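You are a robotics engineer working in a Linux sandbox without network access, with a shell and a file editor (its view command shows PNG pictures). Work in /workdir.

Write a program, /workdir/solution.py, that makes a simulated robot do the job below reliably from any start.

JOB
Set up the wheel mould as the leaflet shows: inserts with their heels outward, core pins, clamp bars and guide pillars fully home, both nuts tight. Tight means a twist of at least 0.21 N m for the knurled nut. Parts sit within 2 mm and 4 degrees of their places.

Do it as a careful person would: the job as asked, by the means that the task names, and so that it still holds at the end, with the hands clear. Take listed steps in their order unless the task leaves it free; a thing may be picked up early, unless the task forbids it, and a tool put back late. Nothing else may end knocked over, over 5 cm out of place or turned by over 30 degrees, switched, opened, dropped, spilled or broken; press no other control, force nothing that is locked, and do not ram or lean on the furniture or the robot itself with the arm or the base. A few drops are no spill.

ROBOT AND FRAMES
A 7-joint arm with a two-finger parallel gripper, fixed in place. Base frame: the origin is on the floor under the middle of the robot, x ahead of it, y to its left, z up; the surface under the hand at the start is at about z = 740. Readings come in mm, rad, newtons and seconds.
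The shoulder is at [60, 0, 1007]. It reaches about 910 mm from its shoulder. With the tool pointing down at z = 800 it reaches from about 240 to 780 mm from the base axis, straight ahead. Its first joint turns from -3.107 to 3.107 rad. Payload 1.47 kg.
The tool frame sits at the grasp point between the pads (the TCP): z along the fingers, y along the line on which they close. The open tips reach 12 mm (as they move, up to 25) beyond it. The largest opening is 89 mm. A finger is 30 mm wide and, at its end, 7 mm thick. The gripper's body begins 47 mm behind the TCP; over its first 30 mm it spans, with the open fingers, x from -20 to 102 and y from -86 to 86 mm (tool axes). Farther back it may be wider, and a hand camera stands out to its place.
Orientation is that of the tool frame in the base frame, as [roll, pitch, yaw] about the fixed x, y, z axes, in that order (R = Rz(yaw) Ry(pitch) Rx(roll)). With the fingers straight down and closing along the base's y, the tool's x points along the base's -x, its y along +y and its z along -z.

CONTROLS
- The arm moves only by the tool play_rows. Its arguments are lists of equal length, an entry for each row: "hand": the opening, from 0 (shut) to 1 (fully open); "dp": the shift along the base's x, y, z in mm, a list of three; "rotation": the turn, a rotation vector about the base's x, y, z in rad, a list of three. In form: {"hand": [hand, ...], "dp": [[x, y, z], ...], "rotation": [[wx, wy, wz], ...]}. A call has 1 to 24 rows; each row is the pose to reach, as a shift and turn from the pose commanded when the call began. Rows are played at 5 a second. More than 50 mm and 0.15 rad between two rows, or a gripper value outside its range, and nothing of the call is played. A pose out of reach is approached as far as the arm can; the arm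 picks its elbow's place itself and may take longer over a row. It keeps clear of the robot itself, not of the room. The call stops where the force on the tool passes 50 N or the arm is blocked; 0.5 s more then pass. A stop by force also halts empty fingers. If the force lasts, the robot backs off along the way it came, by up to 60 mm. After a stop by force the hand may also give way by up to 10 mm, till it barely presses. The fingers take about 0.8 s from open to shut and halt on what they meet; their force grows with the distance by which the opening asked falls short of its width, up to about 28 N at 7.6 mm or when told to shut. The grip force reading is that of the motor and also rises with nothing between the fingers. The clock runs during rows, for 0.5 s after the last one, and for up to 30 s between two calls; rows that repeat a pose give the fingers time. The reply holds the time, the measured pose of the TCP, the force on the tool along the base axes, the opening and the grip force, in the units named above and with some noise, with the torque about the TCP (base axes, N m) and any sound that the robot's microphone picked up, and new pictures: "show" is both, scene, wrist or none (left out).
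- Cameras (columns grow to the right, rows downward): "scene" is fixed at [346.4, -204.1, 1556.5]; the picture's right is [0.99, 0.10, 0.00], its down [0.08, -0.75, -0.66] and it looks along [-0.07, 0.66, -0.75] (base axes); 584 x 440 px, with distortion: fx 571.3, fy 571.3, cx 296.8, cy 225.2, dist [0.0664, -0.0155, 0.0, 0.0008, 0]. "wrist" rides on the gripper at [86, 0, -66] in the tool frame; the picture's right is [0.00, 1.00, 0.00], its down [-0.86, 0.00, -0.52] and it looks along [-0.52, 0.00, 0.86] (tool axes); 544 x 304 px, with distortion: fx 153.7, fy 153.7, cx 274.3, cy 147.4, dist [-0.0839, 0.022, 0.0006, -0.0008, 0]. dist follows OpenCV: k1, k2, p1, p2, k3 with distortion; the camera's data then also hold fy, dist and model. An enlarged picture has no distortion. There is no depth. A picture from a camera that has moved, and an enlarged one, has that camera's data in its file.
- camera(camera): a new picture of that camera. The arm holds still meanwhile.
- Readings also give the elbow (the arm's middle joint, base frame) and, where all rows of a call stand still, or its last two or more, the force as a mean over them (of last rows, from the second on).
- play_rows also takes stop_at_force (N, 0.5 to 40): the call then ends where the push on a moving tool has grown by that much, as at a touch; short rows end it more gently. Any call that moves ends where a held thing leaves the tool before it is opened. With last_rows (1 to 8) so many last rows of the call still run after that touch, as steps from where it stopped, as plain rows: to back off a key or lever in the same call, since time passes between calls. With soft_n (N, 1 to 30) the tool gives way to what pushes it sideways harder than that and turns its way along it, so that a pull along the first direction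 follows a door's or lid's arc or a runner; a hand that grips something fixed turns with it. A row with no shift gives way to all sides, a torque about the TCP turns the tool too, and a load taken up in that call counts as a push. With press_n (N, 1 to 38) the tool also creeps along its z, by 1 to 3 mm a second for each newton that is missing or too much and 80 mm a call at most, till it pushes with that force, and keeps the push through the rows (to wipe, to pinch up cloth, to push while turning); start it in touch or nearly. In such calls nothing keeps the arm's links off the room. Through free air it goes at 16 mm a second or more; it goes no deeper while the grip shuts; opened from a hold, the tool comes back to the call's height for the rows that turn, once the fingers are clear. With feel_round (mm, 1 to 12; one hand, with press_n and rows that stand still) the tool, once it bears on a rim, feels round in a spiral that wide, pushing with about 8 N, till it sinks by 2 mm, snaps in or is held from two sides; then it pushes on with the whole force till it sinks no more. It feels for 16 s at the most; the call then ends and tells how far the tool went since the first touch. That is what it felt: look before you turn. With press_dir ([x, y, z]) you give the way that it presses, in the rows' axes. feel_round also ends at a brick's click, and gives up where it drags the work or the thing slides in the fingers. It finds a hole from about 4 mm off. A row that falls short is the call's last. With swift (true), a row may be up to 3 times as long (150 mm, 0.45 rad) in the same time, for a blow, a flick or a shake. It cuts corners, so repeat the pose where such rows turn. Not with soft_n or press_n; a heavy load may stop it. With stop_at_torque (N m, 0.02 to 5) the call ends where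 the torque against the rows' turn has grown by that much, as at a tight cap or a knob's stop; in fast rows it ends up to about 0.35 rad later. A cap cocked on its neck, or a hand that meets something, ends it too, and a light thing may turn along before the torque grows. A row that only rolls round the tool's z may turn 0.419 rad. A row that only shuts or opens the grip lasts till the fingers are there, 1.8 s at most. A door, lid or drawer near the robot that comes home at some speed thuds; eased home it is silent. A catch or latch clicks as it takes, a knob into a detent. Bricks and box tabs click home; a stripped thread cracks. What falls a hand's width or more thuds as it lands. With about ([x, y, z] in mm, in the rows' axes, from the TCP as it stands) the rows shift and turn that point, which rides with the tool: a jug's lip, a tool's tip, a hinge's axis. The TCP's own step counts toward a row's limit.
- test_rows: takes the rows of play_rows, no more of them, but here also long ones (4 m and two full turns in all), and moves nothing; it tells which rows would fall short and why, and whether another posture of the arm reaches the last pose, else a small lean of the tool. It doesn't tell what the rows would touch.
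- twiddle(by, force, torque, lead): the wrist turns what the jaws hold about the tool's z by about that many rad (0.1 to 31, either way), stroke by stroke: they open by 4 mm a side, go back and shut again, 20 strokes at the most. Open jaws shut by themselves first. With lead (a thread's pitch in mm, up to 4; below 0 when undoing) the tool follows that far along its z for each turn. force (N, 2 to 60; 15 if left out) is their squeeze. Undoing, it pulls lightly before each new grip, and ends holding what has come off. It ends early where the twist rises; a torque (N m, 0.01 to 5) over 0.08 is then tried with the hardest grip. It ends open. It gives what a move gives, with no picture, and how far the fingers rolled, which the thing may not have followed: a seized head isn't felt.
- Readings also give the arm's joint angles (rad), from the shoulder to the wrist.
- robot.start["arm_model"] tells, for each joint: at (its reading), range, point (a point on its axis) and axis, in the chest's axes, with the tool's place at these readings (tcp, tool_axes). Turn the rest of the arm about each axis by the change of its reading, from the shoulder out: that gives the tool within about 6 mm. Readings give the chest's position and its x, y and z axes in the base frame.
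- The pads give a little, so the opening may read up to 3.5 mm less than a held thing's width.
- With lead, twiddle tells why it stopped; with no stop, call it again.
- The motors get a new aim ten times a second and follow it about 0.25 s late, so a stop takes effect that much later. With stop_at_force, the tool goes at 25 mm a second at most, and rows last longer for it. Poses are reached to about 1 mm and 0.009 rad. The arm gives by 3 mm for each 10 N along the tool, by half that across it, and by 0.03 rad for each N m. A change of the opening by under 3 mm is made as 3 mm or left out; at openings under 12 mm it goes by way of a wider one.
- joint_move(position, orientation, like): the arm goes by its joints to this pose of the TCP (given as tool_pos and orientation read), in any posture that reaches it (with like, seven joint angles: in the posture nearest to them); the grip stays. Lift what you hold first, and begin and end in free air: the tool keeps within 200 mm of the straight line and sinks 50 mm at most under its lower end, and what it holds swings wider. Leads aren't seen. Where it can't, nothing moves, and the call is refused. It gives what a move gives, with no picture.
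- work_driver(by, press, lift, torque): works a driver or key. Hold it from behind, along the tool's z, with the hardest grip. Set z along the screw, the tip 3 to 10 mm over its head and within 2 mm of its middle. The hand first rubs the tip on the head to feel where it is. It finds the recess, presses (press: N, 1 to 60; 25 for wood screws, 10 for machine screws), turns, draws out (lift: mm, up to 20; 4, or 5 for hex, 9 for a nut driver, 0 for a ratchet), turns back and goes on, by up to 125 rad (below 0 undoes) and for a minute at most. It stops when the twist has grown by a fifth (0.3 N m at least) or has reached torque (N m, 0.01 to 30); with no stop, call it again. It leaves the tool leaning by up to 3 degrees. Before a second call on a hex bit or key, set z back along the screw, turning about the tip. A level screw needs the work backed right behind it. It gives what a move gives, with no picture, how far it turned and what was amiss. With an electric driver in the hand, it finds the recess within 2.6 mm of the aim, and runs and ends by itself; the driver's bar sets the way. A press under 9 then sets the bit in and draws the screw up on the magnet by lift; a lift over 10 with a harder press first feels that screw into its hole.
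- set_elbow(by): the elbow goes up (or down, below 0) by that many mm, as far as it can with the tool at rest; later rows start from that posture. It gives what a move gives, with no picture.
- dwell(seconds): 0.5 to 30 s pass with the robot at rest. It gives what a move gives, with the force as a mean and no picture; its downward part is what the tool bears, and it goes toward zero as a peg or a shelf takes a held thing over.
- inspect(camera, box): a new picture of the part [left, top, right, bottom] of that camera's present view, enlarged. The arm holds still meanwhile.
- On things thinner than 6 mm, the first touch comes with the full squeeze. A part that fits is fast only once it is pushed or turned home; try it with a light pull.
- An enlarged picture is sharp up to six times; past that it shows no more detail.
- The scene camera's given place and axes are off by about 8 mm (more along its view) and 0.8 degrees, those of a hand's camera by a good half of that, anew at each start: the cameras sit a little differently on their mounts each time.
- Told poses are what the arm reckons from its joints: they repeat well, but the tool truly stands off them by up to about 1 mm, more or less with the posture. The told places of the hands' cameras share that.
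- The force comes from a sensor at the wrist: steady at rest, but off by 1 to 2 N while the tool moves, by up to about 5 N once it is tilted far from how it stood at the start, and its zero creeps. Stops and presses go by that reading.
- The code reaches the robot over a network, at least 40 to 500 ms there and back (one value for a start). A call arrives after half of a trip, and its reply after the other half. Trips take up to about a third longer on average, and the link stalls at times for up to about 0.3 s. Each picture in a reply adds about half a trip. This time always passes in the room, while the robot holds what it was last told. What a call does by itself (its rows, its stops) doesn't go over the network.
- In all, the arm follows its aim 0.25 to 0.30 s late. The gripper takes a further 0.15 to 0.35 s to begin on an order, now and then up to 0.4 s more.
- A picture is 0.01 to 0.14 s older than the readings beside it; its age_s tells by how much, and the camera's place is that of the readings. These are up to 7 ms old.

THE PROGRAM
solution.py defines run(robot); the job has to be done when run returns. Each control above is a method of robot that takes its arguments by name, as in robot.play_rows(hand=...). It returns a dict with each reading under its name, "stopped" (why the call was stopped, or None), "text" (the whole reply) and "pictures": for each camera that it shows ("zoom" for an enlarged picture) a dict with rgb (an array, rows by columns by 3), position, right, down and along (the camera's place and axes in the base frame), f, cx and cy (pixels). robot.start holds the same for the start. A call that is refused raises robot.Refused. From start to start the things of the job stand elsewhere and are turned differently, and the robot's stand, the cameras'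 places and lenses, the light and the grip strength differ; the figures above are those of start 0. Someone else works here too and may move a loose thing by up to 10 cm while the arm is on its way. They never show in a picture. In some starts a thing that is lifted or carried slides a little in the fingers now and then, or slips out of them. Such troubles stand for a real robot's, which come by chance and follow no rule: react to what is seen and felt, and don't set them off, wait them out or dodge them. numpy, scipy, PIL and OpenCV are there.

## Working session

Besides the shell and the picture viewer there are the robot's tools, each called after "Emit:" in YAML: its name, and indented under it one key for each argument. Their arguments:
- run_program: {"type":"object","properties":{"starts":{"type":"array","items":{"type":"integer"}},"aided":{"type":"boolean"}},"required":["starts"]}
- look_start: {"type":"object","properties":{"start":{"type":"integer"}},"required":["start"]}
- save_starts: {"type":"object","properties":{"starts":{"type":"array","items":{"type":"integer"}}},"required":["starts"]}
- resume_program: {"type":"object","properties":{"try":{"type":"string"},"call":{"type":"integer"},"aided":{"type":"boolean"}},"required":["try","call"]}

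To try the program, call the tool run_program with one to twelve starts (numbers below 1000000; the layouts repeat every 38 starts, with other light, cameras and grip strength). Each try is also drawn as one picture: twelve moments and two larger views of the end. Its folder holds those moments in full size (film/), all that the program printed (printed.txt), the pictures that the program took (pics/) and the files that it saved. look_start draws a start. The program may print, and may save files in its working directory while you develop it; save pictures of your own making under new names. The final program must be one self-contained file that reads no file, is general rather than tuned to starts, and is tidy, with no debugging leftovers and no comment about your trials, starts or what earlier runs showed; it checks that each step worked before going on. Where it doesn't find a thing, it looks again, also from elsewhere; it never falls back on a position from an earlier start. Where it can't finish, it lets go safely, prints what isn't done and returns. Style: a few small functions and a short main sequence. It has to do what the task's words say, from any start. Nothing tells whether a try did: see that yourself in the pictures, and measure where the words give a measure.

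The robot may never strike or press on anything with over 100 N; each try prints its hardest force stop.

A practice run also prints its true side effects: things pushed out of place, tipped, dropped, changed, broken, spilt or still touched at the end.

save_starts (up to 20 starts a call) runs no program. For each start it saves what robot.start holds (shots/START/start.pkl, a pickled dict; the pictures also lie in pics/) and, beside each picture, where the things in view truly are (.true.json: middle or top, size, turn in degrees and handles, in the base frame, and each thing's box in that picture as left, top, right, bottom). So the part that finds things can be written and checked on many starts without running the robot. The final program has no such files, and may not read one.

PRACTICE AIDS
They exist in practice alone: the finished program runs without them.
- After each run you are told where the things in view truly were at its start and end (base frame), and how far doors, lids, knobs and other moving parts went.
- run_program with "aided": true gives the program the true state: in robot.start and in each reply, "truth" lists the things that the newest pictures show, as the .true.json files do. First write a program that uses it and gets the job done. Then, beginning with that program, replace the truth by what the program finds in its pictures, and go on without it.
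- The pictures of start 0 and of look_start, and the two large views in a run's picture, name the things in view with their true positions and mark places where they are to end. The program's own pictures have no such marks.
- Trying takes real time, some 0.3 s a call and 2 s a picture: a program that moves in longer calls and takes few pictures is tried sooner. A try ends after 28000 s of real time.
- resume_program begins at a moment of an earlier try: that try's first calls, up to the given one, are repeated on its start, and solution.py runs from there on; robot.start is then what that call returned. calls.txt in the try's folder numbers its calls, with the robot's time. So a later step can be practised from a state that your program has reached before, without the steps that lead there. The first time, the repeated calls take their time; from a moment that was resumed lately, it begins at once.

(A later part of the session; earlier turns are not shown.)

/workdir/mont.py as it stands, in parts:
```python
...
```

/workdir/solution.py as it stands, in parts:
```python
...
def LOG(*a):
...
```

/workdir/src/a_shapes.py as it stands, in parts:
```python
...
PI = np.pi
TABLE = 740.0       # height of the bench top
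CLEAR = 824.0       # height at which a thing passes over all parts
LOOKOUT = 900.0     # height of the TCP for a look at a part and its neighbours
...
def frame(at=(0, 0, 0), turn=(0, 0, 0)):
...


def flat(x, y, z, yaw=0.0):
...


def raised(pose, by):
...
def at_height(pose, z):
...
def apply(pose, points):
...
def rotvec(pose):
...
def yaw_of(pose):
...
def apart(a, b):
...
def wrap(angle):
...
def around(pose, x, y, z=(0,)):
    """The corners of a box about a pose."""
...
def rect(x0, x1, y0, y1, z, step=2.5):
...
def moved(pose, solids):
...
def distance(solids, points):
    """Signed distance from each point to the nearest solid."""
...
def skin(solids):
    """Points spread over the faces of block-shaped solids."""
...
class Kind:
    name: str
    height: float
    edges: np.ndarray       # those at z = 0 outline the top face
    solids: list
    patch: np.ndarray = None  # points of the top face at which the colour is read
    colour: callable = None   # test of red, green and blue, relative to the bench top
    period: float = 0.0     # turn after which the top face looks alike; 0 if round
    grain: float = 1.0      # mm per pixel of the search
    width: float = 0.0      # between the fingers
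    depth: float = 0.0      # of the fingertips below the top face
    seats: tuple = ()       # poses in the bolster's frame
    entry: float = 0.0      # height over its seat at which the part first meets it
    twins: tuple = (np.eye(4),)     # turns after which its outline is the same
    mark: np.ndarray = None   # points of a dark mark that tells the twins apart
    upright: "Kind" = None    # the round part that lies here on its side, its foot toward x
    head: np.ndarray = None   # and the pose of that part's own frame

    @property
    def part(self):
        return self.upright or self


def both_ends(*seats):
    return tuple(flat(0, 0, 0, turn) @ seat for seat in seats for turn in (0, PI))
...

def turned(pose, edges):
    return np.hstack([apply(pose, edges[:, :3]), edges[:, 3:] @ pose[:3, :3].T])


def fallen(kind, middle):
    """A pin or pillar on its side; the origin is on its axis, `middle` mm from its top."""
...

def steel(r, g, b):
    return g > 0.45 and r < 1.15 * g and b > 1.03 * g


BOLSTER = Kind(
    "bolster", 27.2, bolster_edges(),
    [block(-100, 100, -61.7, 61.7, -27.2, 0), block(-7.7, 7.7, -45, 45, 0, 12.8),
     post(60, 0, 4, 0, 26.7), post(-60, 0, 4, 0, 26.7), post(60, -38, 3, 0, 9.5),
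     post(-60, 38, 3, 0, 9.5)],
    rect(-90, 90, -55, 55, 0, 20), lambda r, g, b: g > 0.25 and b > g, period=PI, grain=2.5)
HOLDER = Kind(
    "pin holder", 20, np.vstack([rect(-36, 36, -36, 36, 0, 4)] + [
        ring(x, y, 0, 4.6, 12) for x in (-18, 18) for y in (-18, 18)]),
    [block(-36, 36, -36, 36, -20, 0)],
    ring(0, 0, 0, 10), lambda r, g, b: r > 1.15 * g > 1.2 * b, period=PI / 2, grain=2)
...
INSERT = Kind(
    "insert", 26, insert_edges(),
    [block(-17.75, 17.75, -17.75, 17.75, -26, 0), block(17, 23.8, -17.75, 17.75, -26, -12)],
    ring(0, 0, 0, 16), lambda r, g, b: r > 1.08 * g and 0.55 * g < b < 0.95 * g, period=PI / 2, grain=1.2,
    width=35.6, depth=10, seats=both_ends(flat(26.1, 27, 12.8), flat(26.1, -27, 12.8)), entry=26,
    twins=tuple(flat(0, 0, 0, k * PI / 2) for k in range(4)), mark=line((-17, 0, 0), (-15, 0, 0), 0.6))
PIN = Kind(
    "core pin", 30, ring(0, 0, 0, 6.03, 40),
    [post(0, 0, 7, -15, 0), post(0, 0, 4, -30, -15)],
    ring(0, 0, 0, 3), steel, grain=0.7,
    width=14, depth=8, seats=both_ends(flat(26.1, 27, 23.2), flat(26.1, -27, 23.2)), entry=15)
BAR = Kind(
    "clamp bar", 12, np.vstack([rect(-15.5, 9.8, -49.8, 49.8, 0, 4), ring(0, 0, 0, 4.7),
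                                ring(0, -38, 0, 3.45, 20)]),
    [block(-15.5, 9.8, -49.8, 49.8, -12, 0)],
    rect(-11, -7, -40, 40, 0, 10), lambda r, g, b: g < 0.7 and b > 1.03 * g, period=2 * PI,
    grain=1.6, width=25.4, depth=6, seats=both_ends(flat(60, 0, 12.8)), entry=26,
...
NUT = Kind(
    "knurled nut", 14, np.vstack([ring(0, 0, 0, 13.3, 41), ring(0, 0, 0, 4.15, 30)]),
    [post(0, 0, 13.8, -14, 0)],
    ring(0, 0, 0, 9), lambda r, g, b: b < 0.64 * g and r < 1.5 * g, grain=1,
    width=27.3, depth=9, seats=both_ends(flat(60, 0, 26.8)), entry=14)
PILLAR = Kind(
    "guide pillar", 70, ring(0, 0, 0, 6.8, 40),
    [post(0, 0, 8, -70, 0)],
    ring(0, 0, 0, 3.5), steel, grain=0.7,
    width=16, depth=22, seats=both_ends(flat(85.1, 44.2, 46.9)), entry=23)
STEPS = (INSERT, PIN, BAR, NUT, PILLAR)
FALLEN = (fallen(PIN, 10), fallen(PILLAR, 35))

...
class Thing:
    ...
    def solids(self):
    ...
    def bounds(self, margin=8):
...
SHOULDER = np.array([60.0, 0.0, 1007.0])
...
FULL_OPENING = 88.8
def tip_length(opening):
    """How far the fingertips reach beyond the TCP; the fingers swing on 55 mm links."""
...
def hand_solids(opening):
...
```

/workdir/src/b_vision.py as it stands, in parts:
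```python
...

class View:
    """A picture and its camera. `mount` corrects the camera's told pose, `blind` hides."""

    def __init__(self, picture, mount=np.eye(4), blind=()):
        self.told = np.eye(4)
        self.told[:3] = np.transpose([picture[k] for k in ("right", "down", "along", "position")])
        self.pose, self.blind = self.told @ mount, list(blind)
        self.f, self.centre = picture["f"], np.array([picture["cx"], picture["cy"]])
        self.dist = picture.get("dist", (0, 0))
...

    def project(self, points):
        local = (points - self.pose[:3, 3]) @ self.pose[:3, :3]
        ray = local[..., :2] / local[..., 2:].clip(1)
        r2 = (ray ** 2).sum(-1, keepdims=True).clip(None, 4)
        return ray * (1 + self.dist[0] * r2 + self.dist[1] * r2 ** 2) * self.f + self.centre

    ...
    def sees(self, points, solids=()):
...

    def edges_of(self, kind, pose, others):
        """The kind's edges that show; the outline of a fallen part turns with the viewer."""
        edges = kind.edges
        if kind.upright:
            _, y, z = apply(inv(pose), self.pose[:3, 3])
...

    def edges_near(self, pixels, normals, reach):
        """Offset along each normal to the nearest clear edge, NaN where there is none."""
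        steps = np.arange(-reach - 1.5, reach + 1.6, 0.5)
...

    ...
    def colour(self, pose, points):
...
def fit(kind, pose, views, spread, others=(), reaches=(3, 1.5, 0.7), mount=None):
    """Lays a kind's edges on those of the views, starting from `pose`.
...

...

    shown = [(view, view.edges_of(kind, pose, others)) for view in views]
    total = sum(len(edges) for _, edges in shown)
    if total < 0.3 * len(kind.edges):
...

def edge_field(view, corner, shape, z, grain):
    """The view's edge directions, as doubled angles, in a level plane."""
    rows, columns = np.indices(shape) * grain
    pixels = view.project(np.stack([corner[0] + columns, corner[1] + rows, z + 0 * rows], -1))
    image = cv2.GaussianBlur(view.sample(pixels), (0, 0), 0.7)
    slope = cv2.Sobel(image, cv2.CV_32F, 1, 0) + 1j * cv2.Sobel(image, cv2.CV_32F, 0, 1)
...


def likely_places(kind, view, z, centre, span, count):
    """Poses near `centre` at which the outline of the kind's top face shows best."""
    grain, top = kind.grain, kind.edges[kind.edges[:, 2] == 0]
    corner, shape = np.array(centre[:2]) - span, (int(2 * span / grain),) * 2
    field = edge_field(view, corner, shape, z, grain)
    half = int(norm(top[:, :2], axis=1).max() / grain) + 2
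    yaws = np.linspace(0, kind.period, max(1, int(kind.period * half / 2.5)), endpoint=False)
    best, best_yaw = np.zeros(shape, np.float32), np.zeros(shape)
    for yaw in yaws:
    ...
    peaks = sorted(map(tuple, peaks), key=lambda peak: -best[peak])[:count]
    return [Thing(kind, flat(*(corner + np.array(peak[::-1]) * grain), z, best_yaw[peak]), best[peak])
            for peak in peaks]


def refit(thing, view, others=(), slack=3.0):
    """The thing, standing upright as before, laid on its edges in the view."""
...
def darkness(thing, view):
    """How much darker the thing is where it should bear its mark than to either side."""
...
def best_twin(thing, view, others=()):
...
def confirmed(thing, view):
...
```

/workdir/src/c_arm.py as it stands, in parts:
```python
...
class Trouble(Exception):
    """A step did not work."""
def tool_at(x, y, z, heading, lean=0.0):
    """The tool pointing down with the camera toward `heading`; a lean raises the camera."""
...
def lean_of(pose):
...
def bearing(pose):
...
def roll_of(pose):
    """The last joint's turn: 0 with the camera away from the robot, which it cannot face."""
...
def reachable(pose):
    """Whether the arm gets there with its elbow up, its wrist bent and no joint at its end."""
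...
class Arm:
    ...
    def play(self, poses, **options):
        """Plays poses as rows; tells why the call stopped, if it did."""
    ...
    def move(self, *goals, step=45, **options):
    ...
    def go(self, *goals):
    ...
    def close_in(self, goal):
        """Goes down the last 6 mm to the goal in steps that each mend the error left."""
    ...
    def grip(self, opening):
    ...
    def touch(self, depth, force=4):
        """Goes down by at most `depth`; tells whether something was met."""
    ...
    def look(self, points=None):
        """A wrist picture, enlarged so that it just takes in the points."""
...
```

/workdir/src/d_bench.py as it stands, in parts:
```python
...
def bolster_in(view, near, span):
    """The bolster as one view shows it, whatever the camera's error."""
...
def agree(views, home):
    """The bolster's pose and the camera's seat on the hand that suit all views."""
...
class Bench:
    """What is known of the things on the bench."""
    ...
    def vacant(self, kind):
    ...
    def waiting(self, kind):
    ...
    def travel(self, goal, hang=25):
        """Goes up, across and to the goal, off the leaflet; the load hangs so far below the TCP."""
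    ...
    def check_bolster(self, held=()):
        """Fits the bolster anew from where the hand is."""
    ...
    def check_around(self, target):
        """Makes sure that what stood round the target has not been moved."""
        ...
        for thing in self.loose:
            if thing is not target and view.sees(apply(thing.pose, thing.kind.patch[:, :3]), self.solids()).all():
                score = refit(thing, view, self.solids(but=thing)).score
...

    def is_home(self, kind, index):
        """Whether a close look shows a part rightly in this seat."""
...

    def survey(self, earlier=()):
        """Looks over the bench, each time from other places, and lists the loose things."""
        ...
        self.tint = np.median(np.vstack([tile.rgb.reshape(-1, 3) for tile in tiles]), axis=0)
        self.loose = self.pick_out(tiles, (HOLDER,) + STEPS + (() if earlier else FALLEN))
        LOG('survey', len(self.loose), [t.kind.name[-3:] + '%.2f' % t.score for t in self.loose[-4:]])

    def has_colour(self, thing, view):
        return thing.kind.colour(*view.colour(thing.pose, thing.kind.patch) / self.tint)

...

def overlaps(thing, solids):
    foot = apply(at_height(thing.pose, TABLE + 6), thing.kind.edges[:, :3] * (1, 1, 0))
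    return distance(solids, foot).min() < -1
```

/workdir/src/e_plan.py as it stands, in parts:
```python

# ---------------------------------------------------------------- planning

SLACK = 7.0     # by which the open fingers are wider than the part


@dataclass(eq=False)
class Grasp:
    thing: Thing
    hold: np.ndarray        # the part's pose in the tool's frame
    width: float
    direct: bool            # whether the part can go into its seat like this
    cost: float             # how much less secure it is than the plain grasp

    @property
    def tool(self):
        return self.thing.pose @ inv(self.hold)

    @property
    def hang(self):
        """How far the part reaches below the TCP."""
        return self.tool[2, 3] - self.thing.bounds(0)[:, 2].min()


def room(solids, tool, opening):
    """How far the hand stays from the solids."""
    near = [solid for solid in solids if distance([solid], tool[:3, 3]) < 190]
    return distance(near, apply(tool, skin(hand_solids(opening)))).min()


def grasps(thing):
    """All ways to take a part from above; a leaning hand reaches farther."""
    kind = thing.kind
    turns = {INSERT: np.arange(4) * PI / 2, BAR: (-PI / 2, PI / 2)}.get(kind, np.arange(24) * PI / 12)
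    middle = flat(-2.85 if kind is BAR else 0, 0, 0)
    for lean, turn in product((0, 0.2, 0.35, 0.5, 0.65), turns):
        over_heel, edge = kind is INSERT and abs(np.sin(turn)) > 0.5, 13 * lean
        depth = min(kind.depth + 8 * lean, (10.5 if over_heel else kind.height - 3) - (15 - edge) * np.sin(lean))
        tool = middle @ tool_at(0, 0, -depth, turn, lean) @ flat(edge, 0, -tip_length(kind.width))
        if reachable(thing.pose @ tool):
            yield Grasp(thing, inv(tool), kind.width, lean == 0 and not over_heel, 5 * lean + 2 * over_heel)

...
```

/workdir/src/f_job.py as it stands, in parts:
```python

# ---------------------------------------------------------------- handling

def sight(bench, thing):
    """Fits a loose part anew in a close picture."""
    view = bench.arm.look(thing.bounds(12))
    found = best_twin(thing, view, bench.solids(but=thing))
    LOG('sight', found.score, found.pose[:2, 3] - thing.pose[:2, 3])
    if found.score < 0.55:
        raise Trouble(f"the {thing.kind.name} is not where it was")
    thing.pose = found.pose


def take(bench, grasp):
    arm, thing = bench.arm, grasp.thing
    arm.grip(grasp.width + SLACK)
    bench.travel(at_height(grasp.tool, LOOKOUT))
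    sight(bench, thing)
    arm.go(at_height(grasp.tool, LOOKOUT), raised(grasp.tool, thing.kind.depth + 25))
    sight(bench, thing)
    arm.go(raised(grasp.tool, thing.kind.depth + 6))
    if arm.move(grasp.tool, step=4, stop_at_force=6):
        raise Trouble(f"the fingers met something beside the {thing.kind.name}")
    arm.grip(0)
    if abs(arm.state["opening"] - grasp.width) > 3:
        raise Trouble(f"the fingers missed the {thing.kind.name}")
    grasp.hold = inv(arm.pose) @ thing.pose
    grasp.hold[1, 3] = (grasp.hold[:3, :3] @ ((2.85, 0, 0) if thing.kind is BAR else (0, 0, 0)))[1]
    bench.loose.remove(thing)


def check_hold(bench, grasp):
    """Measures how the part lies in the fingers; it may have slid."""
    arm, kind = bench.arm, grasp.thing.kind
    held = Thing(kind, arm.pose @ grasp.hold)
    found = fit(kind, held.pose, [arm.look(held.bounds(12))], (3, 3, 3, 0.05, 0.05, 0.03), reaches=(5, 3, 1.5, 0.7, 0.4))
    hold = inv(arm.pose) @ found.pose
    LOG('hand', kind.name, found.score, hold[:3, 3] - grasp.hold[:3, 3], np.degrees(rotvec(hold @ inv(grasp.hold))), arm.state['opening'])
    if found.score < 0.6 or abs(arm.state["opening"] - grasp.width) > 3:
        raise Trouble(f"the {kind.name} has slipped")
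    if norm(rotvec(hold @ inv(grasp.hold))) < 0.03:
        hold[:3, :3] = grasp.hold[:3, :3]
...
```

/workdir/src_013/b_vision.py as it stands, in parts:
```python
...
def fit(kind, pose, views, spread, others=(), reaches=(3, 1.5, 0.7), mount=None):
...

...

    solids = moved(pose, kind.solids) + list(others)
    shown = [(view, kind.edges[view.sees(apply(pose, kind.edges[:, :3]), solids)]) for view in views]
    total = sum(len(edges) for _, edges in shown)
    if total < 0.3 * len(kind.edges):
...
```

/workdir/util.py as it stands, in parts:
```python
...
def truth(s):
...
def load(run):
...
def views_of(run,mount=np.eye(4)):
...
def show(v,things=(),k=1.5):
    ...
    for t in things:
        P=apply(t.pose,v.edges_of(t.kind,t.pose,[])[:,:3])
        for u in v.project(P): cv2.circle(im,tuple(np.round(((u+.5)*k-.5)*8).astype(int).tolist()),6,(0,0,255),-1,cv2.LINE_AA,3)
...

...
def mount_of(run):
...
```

View /workdir/v/a.png

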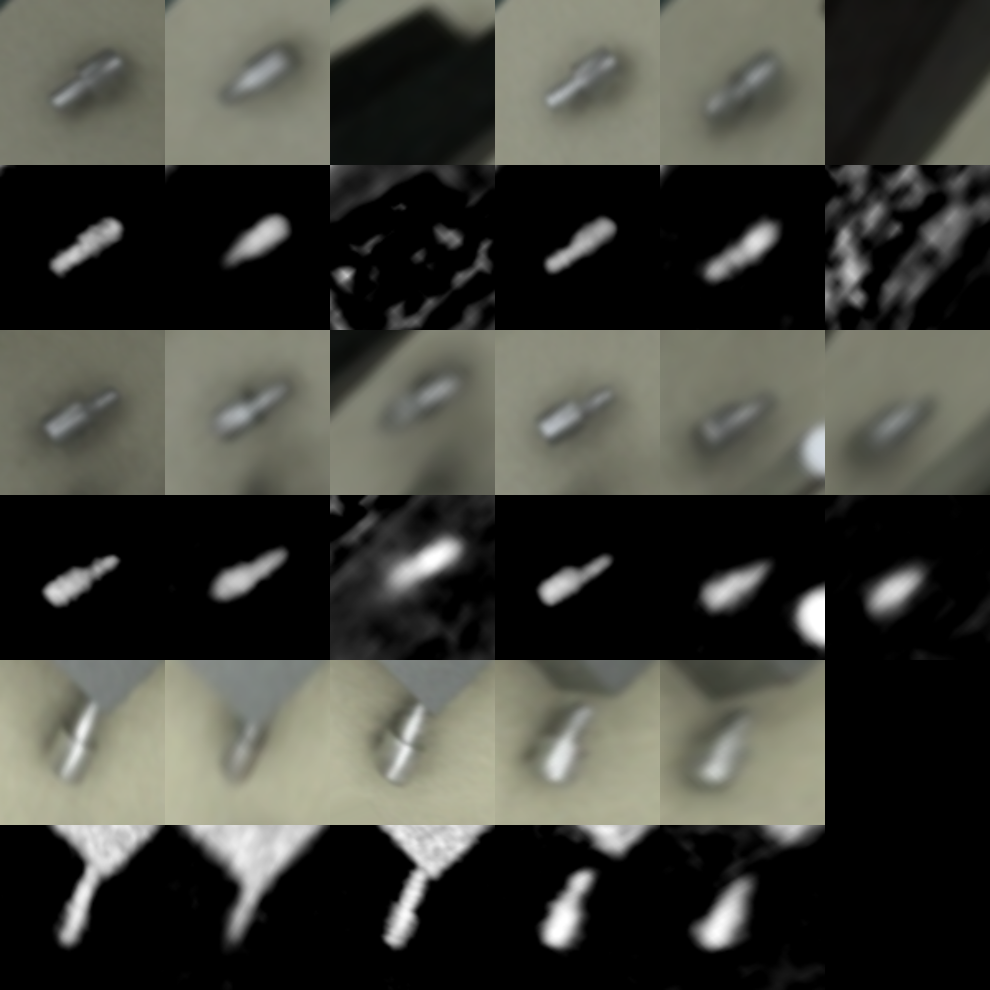

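```bash
cd /workdir && python3 - <<'E'
def sub(f,a,b):
    s=open(f).read(); assert s.count(a)==1,(f,a,s.count(a)); open(f,'w').write(s.replace(a,b))
def cut(f,a,b,new=''):
    s=open(f).read(); i=s.index(a); j=s.index(b,i); open(f,'w').write(s[:i]+new+s[j:])
A,B,C,D,P=['src/'+x for x in('a_shapes.py','b_vision.py','c_arm.py','d_bench.py','e_plan.py')]
cut(A,'def turned(','def steel(','''def on_its_side(kind, middle):
    """A fallen pin or pillar; the origin is on its axis, `middle` mm from its top."""
    head, radius = frame((-middle, 0, 0), (0, -PI / 2, 0)), kind.width / 2
    return Kind(f"fallen {kind.name}", radius, rect(-middle, kind.height - middle, -radius, radius, 0),
                moved(head, kind.solids), period=2 * PI, width=kind.width, depth=8, upright=kind, head=head)


''')
sub(A,"(fallen(PIN, 10), fallen(PILLAR, 35))","(on_its_side(PIN, 10), on_its_side(PILLAR, 35))")
sub(B,'''    shown = [(view, view.edges_of(kind, pose, others)) for view in views]
''','''    solids = moved(pose, kind.solids) + list(others)
    shown = [(view, kind.edges[view.sees(apply(pose, kind.edges[:, :3]), solids)]) for view in views]
''')
cut(B,'    def edges_of(','    def edges_near(')
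sub('util.py',"P=apply(t.pose,v.edges_of(t.kind,t.pose,[])[:,:3])","P=apply(t.pose,t.kind.edges[:,:3]); P=P if t.kind.upright else P[v.sees(P,t.solids())]")
sub(B,'''def edge_field(view, corner, shape, z, grain):
    """The view's edge directions, as doubled angles, in a level plane."""
    rows, columns = np.indices(shape) * grain
    pixels = view.project(np.stack([corner[0] + columns, corner[1] + rows, z + 0 * rows], -1))
''','''def level_grid(centre, span, z, grain):
    steps = np.arange(-span, span, grain)
    x, y = np.meshgrid(centre[0] + steps, centre[1] + steps)
    return np.stack([x, y, np.full_like(x, z)], -1)


def edge_field(view, grid):
    """The view's edge directions, as doubled angles, at the points of a grid."""
    pixels = view.project(grid)
''')
sub(B,'''    corner, shape = np.array(centre[:2]) - span, (int(2 * span / grain),) * 2
    field = edge_field(view, corner, shape, z, grain)
''','''    grid = level_grid(centre, span, z, grain)
    field = edge_field(view, grid)
''')
sub(B,"np.zeros(shape, np.float32), np.zeros(shape)","np.zeros(field.shape, np.float32), np.zeros(field.shape)")
sub(B,'''    return [Thing(kind, flat(*(corner + np.array(peak[::-1]) * grain), z, best_yaw[peak]), best[peak])
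            for peak in peaks]
''','''    return [Thing(kind, flat(*grid[peak], best_yaw[peak]), best[peak]) for peak in peaks]


def fallen_in(view, tint, centre, span, others):
    """Pins and pillars on their sides. They mirror the bench, but for a steely band on top."""
    _, green, blue = np.moveaxis(view.image / tint, 2, 0)
    steely = (blue > 1.02 * green + 0.02).astype(np.uint8)
    for at, (x, y, z), _ in others + view.blind:
        corners = view.project(around(at, x + 1, y + 1, (-z, z))).clip(-9999, 9999)
        cv2.fillConvexPoly(steely, cv2.convexHull(corners.astype(np.int32)), 0)
    grid = level_grid(centre, span, TABLE + 11, 0.7)
    bands = cv2.remap(steely, view.project(grid).clip(-9, 9999).astype(np.float32), None, cv2.INTER_NEAREST)
    count, labels = cv2.connectedComponents(cv2.morphologyEx(bands, cv2.MORPH_OPEN, np.ones((3, 3))))
    for label in range(1, count):
        band = grid[labels == label, :2]
        axes = np.linalg.eigh(np.cov(band.T))[1]
        across, along = ((band - band.mean(0)) @ axes).T
        middle = (along.min() + along.max()) / 2
        foot = axes[:, 1] * np.copysign(1, middle)
        for kind in FALLEN:
            misfit = abs(np.ptp(along) - kind.upright.height)
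            if misfit < 6 and 1.2 < across.std() < kind.width / 4:
                pose = flat(*band.mean(0) + middle * axes[:, 1], TABLE + kind.height, np.arctan2(*foot[::-1]))
                yield Thing(kind, pose @ flat(-kind.edges[:, 0].mean(), 0, 0), 1 - misfit / 15)
''')
E
cat > t1.py <<'E'
from util import *
for run,pins in (('014_start15',[(192,362),(246,394)]),('014_start2',[(324,656)])):
    m,b=mount_of(run); V=[v for v in views_of(run,m) if v.call>109 and v.n=='inspect']
    tint=np.median(np.vstack([t.rgb.reshape(-1,3) for t in V]),axis=0)
    bol=Thing(BOLSTER,flat(*b,767.2,-PI/4)); print(pins)
    for v in V:
        t0=time.time()
        for r in fallen_in(v,tint,v.pose[:3,3]+330*v.pose[:3,2],300,bol.solids()):
            print(run,v.call,r.kind.name,round(r.score,2),(r.pose@flat(5,0,0))[:2,3],round(np.degrees(yaw_of(r.pose))),round(time.time()-t0,1))
E
python3 t1.py
```

```text
[(192, 362), (246, 394)]
014_start15 111 fallen core pin 0.61 [-55.84 458.12] -168 0.1
014_start15 111 fallen core pin 0.88 [-215.62  672.66] 178 0.2
014_start15 111 fallen core pin 0.71 [-83.22 781.55] -42 0.2
014_start15 113 fallen core pin 0.94 [192.67 361.31] 146 0.1
014_start15 113 fallen core pin 0.75 [-117.85  370.78] -136 0.1
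014_start15 113 fallen core pin 1.0 [245.55 393.98] -30 0.1
014_start15 113 fallen core pin 0.63 [-61.18 409.07] -14 0.1
014_start15 113 fallen core pin 0.67 [-71.29 427.52] 153 0.2
014_start15 113 fallen core pin 0.65 [-124.27  457.2 ] 8 0.2
014_start15 113 fallen core pin 0.74 [ 79.23 812.62] -70 0.2
014_start15 115 fallen core pin 0.9 [194.01 359.84] 146 0.1
014_start15 115 fallen core pin 0.76 [245.26 393.13] -29 0.1
014_start15 118 fallen core pin 0.69 [276.02  48.38] 19 0.1
014_start15 118 fallen core pin 0.96 [248.45 389.67] 150 0.1
014_start15 123 fallen core pin 0.98 [335.76  36.22] 152 0.1
014_start15 123 fallen core pin 0.8 [319.79  71.28] -71 0.1
014_start15 126 fallen guide pillar 0.94 [487.45 138.84] -136 0.1
014_start15 126 fallen core pin 0.92 [192.07 360.99] 144 0.1
014_start15 126 fallen core pin 0.95 [245.   393.73] -29 0.1
014_start15 128 fallen core pin 0.87 [191.89 362.66] 145 0.1
014_start15 128 fallen core pin 0.71 [243.59 396.11] -28 0.1
014_start15 130 fallen core pin 0.63 [ 49.31 244.36] 117 0.0
014_start15 130 fallen core pin 0.87 [-37.39 337.66] 68 0.1
014_start15 130 fallen core pin 0.75 [-84.31 397.77] 122 0.1
014_start15 130 fallen core pin 0.72 [ 45.87 400.81] 162 0.1
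014_start15 130 fallen core pin 0.85 [-104.77  412.89] 104 0.1
014_start15 130 fallen core pin 0.69 [-56.57 412.46] 139 0.1
[(324, 656)]
014_start2 111 fallen core pin 0.67 [-136.81  475.6 ] -7 0.1
014_start2 111 fallen core pin 0.91 [322.74 656.45] -70 0.1
014_start2 114 fallen core pin 0.73 [ 85.87 308.82] -178 0.1
014_start2 114 fallen core pin 0.79 [  7.68 435.37] 129 0.1
014_start2 118 fallen core pin 0.78 [162.35 213.87] 163 0.1
014_start2 118 fallen core pin 0.63 [164.23 233.31] 140 0.1
014_start2 118 fallen core pin 0.92 [207.88 290.63] -22 0.1
014_start2 118 fallen core pin 0.68 [132.   316.19] 32 0.1
014_start2 118 fallen core pin 0.64 [ 68.07 364.73] 160 0.2
014_start2 118 fallen core pin 0.75 [126.13 375.2 ] 7 0.2
014_start2 123 fallen core pin 0.9 [317.96 189.64] 124 0.1
014_start2 123 fallen core pin 0.62 [648.35 547.53] 3 0.1
014_start2 126 fallen core pin 0.86 [210.39 264.03] -56 0.1
014_start2 126 fallen core pin 0.93 [321.73 657.17] -69 0.1
014_start2 128 fallen core pin 0.89 [  8.37 494.78] 79 0.1
014_start2 128 fallen core pin 0.68 [-26.15 514.96] 162 0.1
014_start2 128 fallen core pin 0.92 [321.31 655.74] -66 0.1
014_start2 130 fallen core pin 0.83 [319.16 658.15] -58 0.1
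```

```bash
cd /workdir && python3 - <<'E'
from util import *
import collections
G=collections.defaultdict(list)
for s in range(20):
    t=json.load(open(f'shots/{s}/pics/000_scene.true.json'))['things']
    b=[x for x in t if 'bolster' in x['name']]
    T=truth(s)+[Thing(BOLSTER,flat(*x['centre'][:2],767.2,np.radians(x['yaw']))) for x in b]
    for a in T:
        if a.kind in STEPS:
            P=apply(at_height(a.pose,745),a.kind.edges[:,:3]*(1,1,0))
            G[a.kind.name,'fixed'].append(min([distance(o.solids(),P).min() for o in T if o.kind not in STEPS] or [99]))
            G[a.kind.name,'loose'].append(min(distance(o.solids(),P).min() for o in T if o.kind in STEPS and o is not a))
for k in G: print(k,np.sort(G[k])[:6].round())
E
python3 st.py 011 013 | grep -A1 GRASP | grep -v '^--' | paste - -
```

```text
('insert', 'fixed') [23. 24. 28. 29. 30. 31.]
('insert', 'loose') [16. 19. 21. 21. 23. 24.]
('core pin', 'fixed') [19. 19. 20. 21. 22. 25.]
('core pin', 'loose') [20. 24. 24. 26. 26. 26.]
('clamp bar', 'fixed') [15. 23. 28. 28. 40. 48.]
('clamp bar', 'loose') [16. 20. 21. 22. 23. 23.]
('guide pillar', 'fixed') [22. 30. 31. 33. 37. 45.]
('guide pillar', 'loose') [22. 22. 23. 26. 29. 29.]
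('knurled nut', 'fixed') [28. 30. 30. 36. 37. 38.]
('knurled nut', 'loose') [22. 24. 24. 27. 28. 29.]
('GRASP', 'clamp bar') 32 	   med [17.46 36.73] min [8.22 3.78] max [17.98 83.14]
('GRASP', 'core pin') 72 	   med [17.95 20.41] min [8.94 2.78] max [18.   72.31]
('GRASP', 'guide pillar') 26 	   med [17.96 56.15] min [17.94 11.78] max [ 18.   114.65]
('GRASP', 'insert') 92 	   med [17.38 25.96] min [6.18 1.69] max [  18. 1000.]
('GRASP', 'knurled nut') 29 	   med [17.96 28.94] min [ 6.6  10.08] max [ 18.  112.5]
```

```bash
cd /workdir && python3 - <<'E'
def sub(f,a,b):
    s=open(f).read(); assert s.count(a)==1,(f,a,s.count(a)); open(f,'w').write(s.replace(a,b))
def cut(f,a,b,new=''):
    s=open(f).read(); i=s.index(a); j=s.index(b,i); open(f,'w').write(s[:i]+new+s[j:])
A,B,C,D,P=['src/'+x for x in('a_shapes.py','b_vision.py','c_arm.py','d_bench.py','e_plan.py')]
cut(D,'    def is_home(','    def survey(','''    def proud(self, kind, index):
        """How far above this seat a close look shows a part to stand; None if it shows none."""
        seat = self.seat(kind, index)
        view = self.arm.look(seat.bounds(12))
        for guess in (0, 6, 12, 18):
            found = fit(kind, raised(seat.pose, guess), [view], (1.5, 1.5, 4, 0, 0, 0.02), reaches=CLOSE)
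            LOG('SEATED', kind.name, index, found.score, (inv(seat.pose) @ found.pose)[:3, 3], darkness(found, view))
            if confirmed(found, view) and apart(found.pose, seat.pose) < 2.5:
                return found.pose[2, 3] - seat.pose[2, 3]
        return None

''')
sub(D,'''        self.loose = self.pick_out(tiles, (HOLDER,) + STEPS + (() if earlier else FALLEN))
''','''        if earlier:
            self.loose = self.pick_out(self.standing(tiles))
        else:
            self.follow_bolster(tiles)
            self.loose = self.pick_out(self.fallen(tiles) + self.standing(tiles))
''')
cut(D,'    def has_colour(','def overlaps(','''    def follow_bolster(self, views):
        """Notices if the bolster has been moved."""
        found = max((bolster_in(view, self.bolster.pose, 220) for view in views), key=lambda seen: seen.score)
        LOG('follow', found.score, (inv(self.bolster.pose) @ found.pose)[:3, 3])
        if found.score > 0.45 and apart(found.pose, self.bolster.pose) > 4:
            self.bolster = Thing(BOLSTER, flat(*found.pose[:2, 3], TABLE + BOLSTER.height, yaw_of(found.pose)))

    def fallen(self, views):
        """The pins and pillars on their sides on which several views agree."""
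        seen = [thing for view in views
                for thing in fallen_in(view, self.tint, view.middle, 300, self.bolster.solids())]
        votes = [sum(other.score for other in seen if other.kind is thing.kind and apart(other.pose, thing.pose) < 5
                     and other.pose[:2, 0] @ thing.pose[:2, 0] > 0.95) for thing in seen]
        return [Thing(thing.kind, thing.pose, vote + thing.score) for thing, vote in zip(seen, votes) if vote > 1.5]

    def standing(self, views):
        """Upright things, each rated by the two views that bear it out best."""
        guesses, rated, taken = [], [], self.leaflet + self.bolster.solids()
        for view, kind in product(views, [HOLDER] + [kind for kind in STEPS if self.vacant(kind)]):
            guesses += [best_twin(guess, view)
                        for guess in likely_places(kind, view, TABLE + kind.height, view.middle, 300, 40)
                        if guess.score > 0.35 and not overlaps(guess, taken)
                        and kind.colour(*view.colour(guess.pose, kind.patch) / self.tint)]
        for guess in sorted(guesses, key=lambda guess: -guess.score):
            if guess.score > 0.5 and not overlaps(guess, taken) and not any(
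                    other.kind is guess.kind and apart(other.pose, guess.pose) < 5 for other in rated):
                scores = sorted(refit(guess, view, taken).score for view in views)
                rated.append(Thing(guess.kind, guess.pose, np.mean(scores[-2:])))
        return rated

    def pick_out(self, candidates):
        """The likeliest candidates that leave each other room, no more of a kind than are still loose."""
        chosen, taken = [], self.leaflet + self.bolster.solids()
        wanted = {kind: len(self.vacant(kind)) for kind in STEPS} | {HOLDER: 1}
        for thing in sorted(candidates, key=lambda thing: -thing.score):
            if thing.score > 0.6 and wanted[thing.kind.part] and not overlaps(thing, taken):
                wanted[thing.kind.part] -= 1
                taken += thing.solids()
                chosen.append(thing)
        return chosen


''')
sub(D,"return distance(solids, foot).min() < -1","return distance(solids, foot).min() < (-4 if thing.kind.upright else -1)")
sub(D,"if thing is not target and view.sees(","if thing is not target and not thing.kind.upright and view.sees(")
sub(B,'''    def project(self''','''    @property
    def middle(self):
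        """The point of the bench top at which the camera looks."""
        return self.pose[:3, 3] + self.pose[:3, 2] * (TABLE - self.pose[2, 3]) / self.pose[2, 2]

    def project(self''')
sub(B,'''class View:''','''CLOSE = (5, 3, 1.5, 0.7, 0.4)   # reaches of a fit in a close picture


class View:''')

open(P,'w').write('''

# ---------------------------------------------------------------- planning

SLACK = 7.0         # by which the open fingers are wider than the part
RIGHTING = 0.96     # lean of the hand from which a fallen part can be stood up


@dataclass(eq=False)
class Grasp:
    thing: Thing
    hold: np.ndarray        # the part's pose in the tool's frame
    width: float
    direct: bool            # whether the part can go into its seat, or be stood up, like this
    cost: float             # how much less secure it is than the plain grasp

    @property
    def tool(self):
        return self.thing.pose @ inv(self.hold)

    @property
    def opening(self):
        return self.width + (2 * SLACK if self.thing.kind.upright else SLACK)

    @property
    def hang(self):
        """How far the part, or else the hand, reaches below the TCP."""
        return max(30, self.tool[2, 3] - self.thing.bounds(0)[:, 2].min())

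    def room(self, solids, tool=None):
        """How far the open hand stays from the solids."""
        tool = self.tool if tool is None else tool
        near = [solid for solid in solids if distance([solid], tool[:3, 3]) < 190]
        return distance(near, apply(tool, skin(hand_solids(self.opening)))).min()


def grips(kind):
    """Where the fingers can close on a part: place and heading, width, and whether it is the plain way."""
    if kind is INSERT:
        return [(flat(0, 0, 0, k * PI / 2), kind.width, k % 2 == 0) for k in range(4)]
    if kind is BAR:
        return [(flat(-2.85, 0, 0, turn), kind.width, True) for turn in (PI / 2, -PI / 2)]
    if kind.upright:
        return [(flat(0, 0, 0, turn), kind.width, turn == 0) for turn in (0, PI)] + [
            (flat(kind.edges[:, 0].mean(), y, 0, turn), kind.upright.height, False)
            for y in (0, 10, -10) for turn in (PI / 2, -PI / 2)]
    return [(flat(0, 0, 0, k * PI / 12), kind.width, True) for k in range(24)]


def grasps(thing):
    """All ways to take a part from above; a leaning hand reaches farther, or nearer."""
    kind, best_lean = thing.kind, RIGHTING if thing.kind.upright else 0
    for (place, width, plain), lean in product(grips(kind), {best_lean, 0, 0.2, 0.35, 0.5, 0.65, -0.25}):
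        floor = kind.height - 2 if plain else min(kind.height - 2, 10.5)
        depth = min(kind.depth + 8 * abs(lean), floor - (15 - 13 * abs(lean)) * abs(np.sin(lean)))
        tool = place @ tool_at(0, 0, -depth, 0, lean) @ flat(13 * lean, 0, -tip_length(width))
        direct = plain and lean == best_lean
        if reachable(thing.pose @ tool) and (direct or lean < RIGHTING):
            yield Grasp(thing, inv(tool), width, direct, 0 if direct else 5 * abs(lean) + 2 * (not plain))


def goals(bench, grasp):
    """The vacant seats that the hand can serve with this grasp, with their merits."""
    kind = grasp.thing.kind
    near = bench.leaflet + [solid for thing in bench.loose if thing is not grasp.thing for solid in thing.solids()]
    for index, turn in product(bench.vacant(kind), [0] if kind.period else np.arange(12) * PI / 6):
        seat = kind.seats[index] @ flat(0, 0, 0, turn)
        tool = bench.bolster.pose @ seat @ inv(grasp.hold)
        if reachable(tool) and reachable(at_height(tool, LOOKOUT)):
            yield min(grasp.room(near, tool), 15) - abs(abs(roll_of(tool)) - 1), index, seat


def is_direct(bench, grasp):
    return grasp.direct and (
        grasp.thing.kind not in (INSERT, BAR) or any(goal[0] > 0 for goal in goals(bench, grasp)))


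def merit(bench, grasp):
    """A grasp is good if it has room, is secure and leads straight on."""
    gap = grasp.room(bench.solids(but=grasp.thing))
    return (min(gap, 10) - 10 * (gap < 1.5) + 8 * is_direct(bench, grasp)
            - grasp.cost - 0.5 * abs(roll_of(grasp.tool)))


def best_grasp(bench, things):
    options = [grasp for thing in things for grasp in grasps(thing)]
    if not options:
        raise Trouble(f"the {things[0].kind.name} is out of reach")
    return max(options, key=lambda grasp: merit(bench, grasp))


def clearings(bench):
    """The emptiest spots between the places where things have been seen on the bench."""
    spots = level_grid(bench.bolster.pose[:2, 3], 320, TABLE + 8, 10).reshape(-1, 3)
    reach = norm((spots - SHOULDER)[:, :2], axis=1)
    spots = spots[(bench.area.find_simplex(spots[:, :2]) >= 0) & (reach > 340) & (reach < 620)]
    free = distance(bench.solids(), spots)
    for _ in range(6):
        spot = spots[free.argmax()]
        free[norm(spots - spot, axis=1) < 70] = 0
        yield spot[:2]


def free_place(bench, grasp):
    """A pose on the bench at which the held part can be set down and taken better."""
    kind, solids, places = grasp.thing.kind, bench.solids(), []
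    for spot, turn in product(clearings(bench), np.arange(12) * PI / 6):
        there = Thing(kind, flat(*spot, TABLE + kind.height, turn))
        tool = there.pose @ inv(grasp.hold)
        gap = min(grasp.room(solids, tool), distance(solids, skin(there.solids())).min(), 25)
        if gap > 3 and reachable(tool) and abs(roll_of(tool)) < (2.6 if lean_of(tool) < 0.1 else 1.7):
            later = max(merit(bench, again) for again in grasps(there)) if kind.period else 0
            places.append((0.5 * gap + later - abs(roll_of(tool)), there.pose))
    if not places:
        raise Trouble("there is no free place on the bench")
    return max(places, key=lambda place: place[0])[1]
''')

open('src/f_job.py','w').write('''

# ---------------------------------------------------------------- handling

def sight(bench, thing):
    """Finds a loose part anew in a close picture."""
    kind, others = thing.kind, bench.solids(but=thing)
    if kind.upright:
        view = bench.arm.look(thing.bounds(25))
        seen = fallen_in(view, bench.tint, thing.pose[:2, 3], 70, bench.bolster.solids())
        found = min((one for one in seen if one.kind is kind), default=Thing(kind, thing.pose, 0),
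                    key=lambda one: apart(one.pose, thing.pose))
    else:
        view = bench.arm.look(thing.bounds(12))
        found = best_twin(thing, view, others)
    LOG('sight', found.score, found.pose[:2, 3] - thing.pose[:2, 3], wrap(yaw_of(found.pose) - yaw_of(thing.pose)))
    if not confirmed(found, view):
        raise Trouble(f"the {kind.name} is not where it was")
    thing.pose = found.pose


def choose(bench, kind):
    """Goes over the part to take next, which may be one that is in the way, and plans its grasp."""
    if not bench.waiting(kind):
        raise Trouble(f"no {kind.name} is to be seen")
    grasp = best_grasp(bench, bench.waiting(kind))
    in_the_way = [thing for thing in bench.loose
                  if thing is not grasp.thing and thing.kind is not HOLDER and grasp.room(thing.solids()) < 1]
    if in_the_way:
        grasp = best_grasp(bench, in_the_way)
    bench.arm.grip(grasp.opening)
    bench.travel(at_height(grasp.tool, LOOKOUT))
    sight(bench, grasp.thing)
    bench.check_around(grasp.thing)
    return best_grasp(bench, [grasp.thing])


def take(bench, grasp):
    arm, thing = bench.arm, grasp.thing
    arm.grip(grasp.opening)
    bench.travel(raised(grasp.tool, thing.kind.depth + 30))
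    planned = grasp.tool
    sight(bench, thing)
    if norm(rotvec(inv(planned) @ grasp.tool)) > 0.3:
        raise Trouble(f"the {thing.kind.name} has turned")
    arm.go(raised(grasp.tool, thing.kind.depth + 12))
    arm.move(grasp.tool, step=4, stop_at_force=6)
    if arm.pose[2, 3] > grasp.tool[2, 3] + 2.5:
        bench.felt += moved(raised(arm.pose, -4), hand_solids(grasp.opening)[4::4])
        raise Trouble(f"the fingers met something beside the {thing.kind.name}")
    arm.grip(0)
    if abs(arm.state["opening"] - grasp.width) > 3:
        arm.grip(grasp.opening)
        raise Trouble(f"the fingers missed the {thing.kind.name}")
    centred = grasp.hold[1, 3]
    grasp.hold = inv(arm.pose) @ thing.pose
    grasp.hold[1, 3] = centred
    bench.loose.remove(thing)
    bench.held, bench.felt = grasp, []


def check_hold(bench, grasp):
    """Measures how the part lies in the fingers, as it may have slid; tells whether that worked."""
    arm, kind = bench.arm, grasp.thing.kind
    held = Thing(kind, arm.pose @ grasp.hold)
    view = arm.look(held.bounds(12))
    for slid in (0, 5, 10):
        found = fit(kind, raised(held.pose, -slid), [view], (3, 3, 3, 0.05, 0.05, 0.03), reaches=CLOSE)
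        hold = inv(arm.pose) @ found.pose
        LOG('hand', kind.name, found.score, hold[:3, 3] - grasp.hold[:3, 3], np.degrees(rotvec(hold @ inv(grasp.hold))), arm.state['opening'])
        if found.score > 0.7 and confirmed(found, view) and abs(arm.state["opening"] - grasp.width) < 3:
            if norm(rotvec(hold @ inv(grasp.hold))) < 0.03:
                hold[:3, :3] = grasp.hold[:3, :3]
            grasp.hold = hold
            return True
    return False


def let_go(bench):
    if bench.held:
        bench.arm.grip(bench.held.opening)
        bench.held = None


def set_aside(bench, grasp):
    """Puts the held part on a free spot of the bench; a fallen one is stood up if the grasp allows."""
    arm, kind = bench.arm, grasp.thing.kind
    if kind.upright and grasp.direct:
        grasp.thing, grasp.hold = Thing(kind.upright, grasp.thing.pose @ kind.head), grasp.hold @ kind.head
    grasp.thing.pose = free_place(bench, grasp)
    LOG('aside', (inv(bench.bolster.pose) @ grasp.thing.pose)[:2, 3], roll_of(grasp.tool), lean_of(grasp.tool))
    bench.travel(raised(grasp.tool, 30), grasp.hang)
    if not kind.upright:
        check_hold(bench, grasp)
    arm.go(raised(grasp.tool, 14))
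    met = arm.touch(22, force=5)
    LOG('set', met, arm.pose[2, 3] - grasp.tool[2, 3])
    if not met or arm.pose[2, 3] > grasp.tool[2, 3] + 10:
        bench.felt += grasp.thing.solids()
        raise Trouble(f"the {kind.name} does not meet the bench where it should")
    arm.go(arm.pose)
    let_go(bench)
    bench.loose.append(grasp.thing)


def lower(bench, grasp, goal):
    """Lowers the held part to the goal, feeling for the way where it bears on a rim."""
    arm, tool = bench.arm, goal @ inv(grasp.hold)

    def left():
        return (arm.pose @ grasp.hold)[2, 3] - goal[2, 3]

    for force in (6, 10, 10, 10, 10):
        met = arm.move(raised(tool, -1.5), step=2, stop_at_force=force)
        LOG('down', bool(met), (inv(tool) @ arm.pose)[:3, 3] * (1, 1, -1))
        if left() > 2 and not check_hold(bench, grasp):
            break
        if left() <= 2:
            return
        arm.play([arm.aim] * 4, press_n=12, feel_round=3)
        LOG('feel', (arm.state['stopped'] or '')[16:60], (inv(tool) @ arm.pose)[:3, 3] * (1, 1, -1), arm.state['contact_force'])
        arm.move(arm.pose)
        tool = raised(arm.pose, -left())
    raise Trouble(f"the {grasp.thing.kind.name} does not go in")


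def tighten(arm, seat):
    """Runs the nut between the fingers down its stud until the twist is well above the one asked."""
    def twiddle(by, torque):
        arm.state = arm.robot.twiddle(by=by, force=20, torque=torque, lead=1.25)
        arm.aim, arm.opening = arm.pose, arm.state["opening"]
        LOG('twiddle', arm.state['stopped'], arm.state['fingers rolled'], arm.pose[:3, 3] - seat[:3, 3])
        return "torque asked" in (arm.state["stopped"] or "")

    lowest = seat[2, 3] + tip_length(NUT.width) - NUT.depth + 2
    for _ in range(5):
        if twiddle(31, 0.25) and (twiddle(1, 0.31) or twiddle(1, 0.25)):
            return
        arm.go(tool_at(*seat[:2, 3], max(arm.aim[2, 3], lowest), yaw_of(arm.aim) + PI))
    raise Trouble("the nut does not get tight")


def press_home(bench, kind, top):
    """Pushes on a part's top with shut fingers."""
    arm = bench.arm
    x, y, z = apply(top, (0, 25 * (kind is BAR), 0))
    arm.grip(0)
    arm.go(tool_at(x, y, z + tip_length(0) + 22, yaw_of(arm.aim) + PI))
    arm.touch(30, force=20)
    arm.go(at_height(arm.aim, z + tip_length(0) + 40))
    arm.grip(kind.width + SLACK)


def finish(bench, kind, index):
    """Gets the part that stands in its seat between the fingers fully home, and checks that it is."""
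    arm, seat = bench.arm, bench.seat(kind, index).pose
    if kind is NUT:
        tighten(arm, seat)
    arm.go(raised(arm.aim, 45))
    proud = bench.proud(kind, index)
    if proud is not None and proud > 3.5 and kind is not NUT:
        press_home(bench, kind, seat)
        proud = bench.proud(kind, index)
    if proud is None or proud > 4:
        raise Trouble(f"the {kind.name} is not home")
    bench.filled.append((kind, index))


def install(bench, grasp):
    arm, kind = bench.arm, grasp.thing.kind
    _, index, seat = max(goals(bench, grasp), key=lambda goal: goal[0])

    def tool(height):
        return raised(bench.bolster.pose @ seat @ inv(grasp.hold), height)

    def line_up():
        if not check_hold(bench, grasp):
            raise Trouble(f"the {kind.name} has slipped")
        bench.check_bolster(moved(arm.pose @ grasp.hold, kind.solids))

    bench.travel(at_height(tool(0), CLEAR + grasp.hang), grasp.hang)
    line_up()
    arm.go(at_height(tool(0), arm.aim[2, 3]), tool(kind.entry + 10))
    line_up()
    arm.close_in(tool(kind.entry + 2))
    LOG('over', (inv(tool(kind.entry + 2)) @ arm.pose)[:3, 3] * (1, 1, -1), np.degrees(rotvec(inv(tool(0)) @ arm.pose)))
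    lower(bench, grasp, raised(bench.bolster.pose @ seat, 8 if kind in (BAR, NUT) else 0))
    if kind is not NUT:
        let_go(bench)
    bench.held = None
    finish(bench, kind, index)


def free_hand(bench):
    if bench.held and bench.arm.state["opening"] > 4:
        set_aside(bench, bench.held)
    let_go(bench)
    bench.arm.go(at_height(bench.arm.aim, max(LOOKOUT, bench.arm.aim[2, 3])))


def recover(bench, kind):
    """Sets down what is held and looks over the bench anew; a missing part may be in a seat."""
    free_hand(bench)
    bench.arm.grip(FULL_OPENING)
    bench.survey()
    for index in bench.vacant(kind):
        if len(bench.waiting(kind)) < len(bench.vacant(kind)):
            x, y, z = bench.seat(kind, index).pose[:3, 3]
            tool = tool_at(x, y, z + 60, bearing(bench.bolster.pose))
            bench.arm.grip(kind.width + SLACK)
            bench.travel(tool)
            if (proud := bench.proud(kind, index)) is not None:
                if kind is NUT:
                    bench.arm.touch(60 - proud - tip_length(kind.width) + kind.depth - 1.5)
                finish(bench, kind, index)


def fit_all(bench, kind):
    """Fills all seats of a kind; a part that cannot go straight in is set aside and taken anew."""
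    trouble = None
    for _ in range(2 * len(kind.seats) + 12):
        try:
            if trouble:
                recover(bench, kind)
                trouble = None
            elif bench.vacant(kind):
                grasp = choose(bench, kind)
                straight = grasp.thing.kind is kind and is_direct(bench, grasp)
                LOG('GRASP', grasp.thing.kind.name, merit(bench, grasp), straight, grasp.thing.pose[:2, 3], roll_of(grasp.tool), lean_of(grasp.tool), grasp.room(bench.solids(but=grasp.thing)))
                take(bench, grasp)
                (install if straight else set_aside)(bench, grasp)
        except (Trouble, bench.arm.robot.Refused) as error:
            trouble = error
            LOG('TROUBLE', error, bench.arm.state['opening'])
    if bench.vacant(kind):
        raise Trouble(trouble or f"no way was found to fit the {kind.name}")


def run(robot):
    arm, bench = Arm(robot), None
    try:
        bench = Bench(arm)
        LOG(bench.bolster.score, bench.bolster.pose[:2, 3], arm.mount[:3, 3], rotvec(arm.mount) * 1000)
        for kind in STEPS:
            fit_all(bench, kind)
        print("The wheel mould is set up.")
    except (Trouble, robot.Refused) as trouble:
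        missing = [f"{len(bench.vacant(kind) if bench else kind.seats)} x {kind.name}" for kind in STEPS]
        print(f"Stopped, as {trouble}. Not fitted: {', '.join(missing)}.")
    if bench:
        free_hand(bench)
''')
E
cat > exp.py <<'E'

_take = take
DROPS = {PIN: [25, 30], PILLAR: [0]}
def take(bench, grasp):
    _take(bench, grasp)
    arm, kind = bench.arm, grasp.thing.kind
    if DROPS.get(kind):
        h = DROPS[kind].pop()
        arm.go(raised(arm.aim, h or 12))
        arm.go(arm.aim @ frame(turn=(0, 0.1 if h else 0.3, 0)))
        arm.grip(45); arm.go(raised(arm.aim, 50)); arm.grip(0)
        raise Trouble('deliberate drop')
E
sh b.sh && cat exp.py >> solution.py
```

```text
1264 solution.py
```

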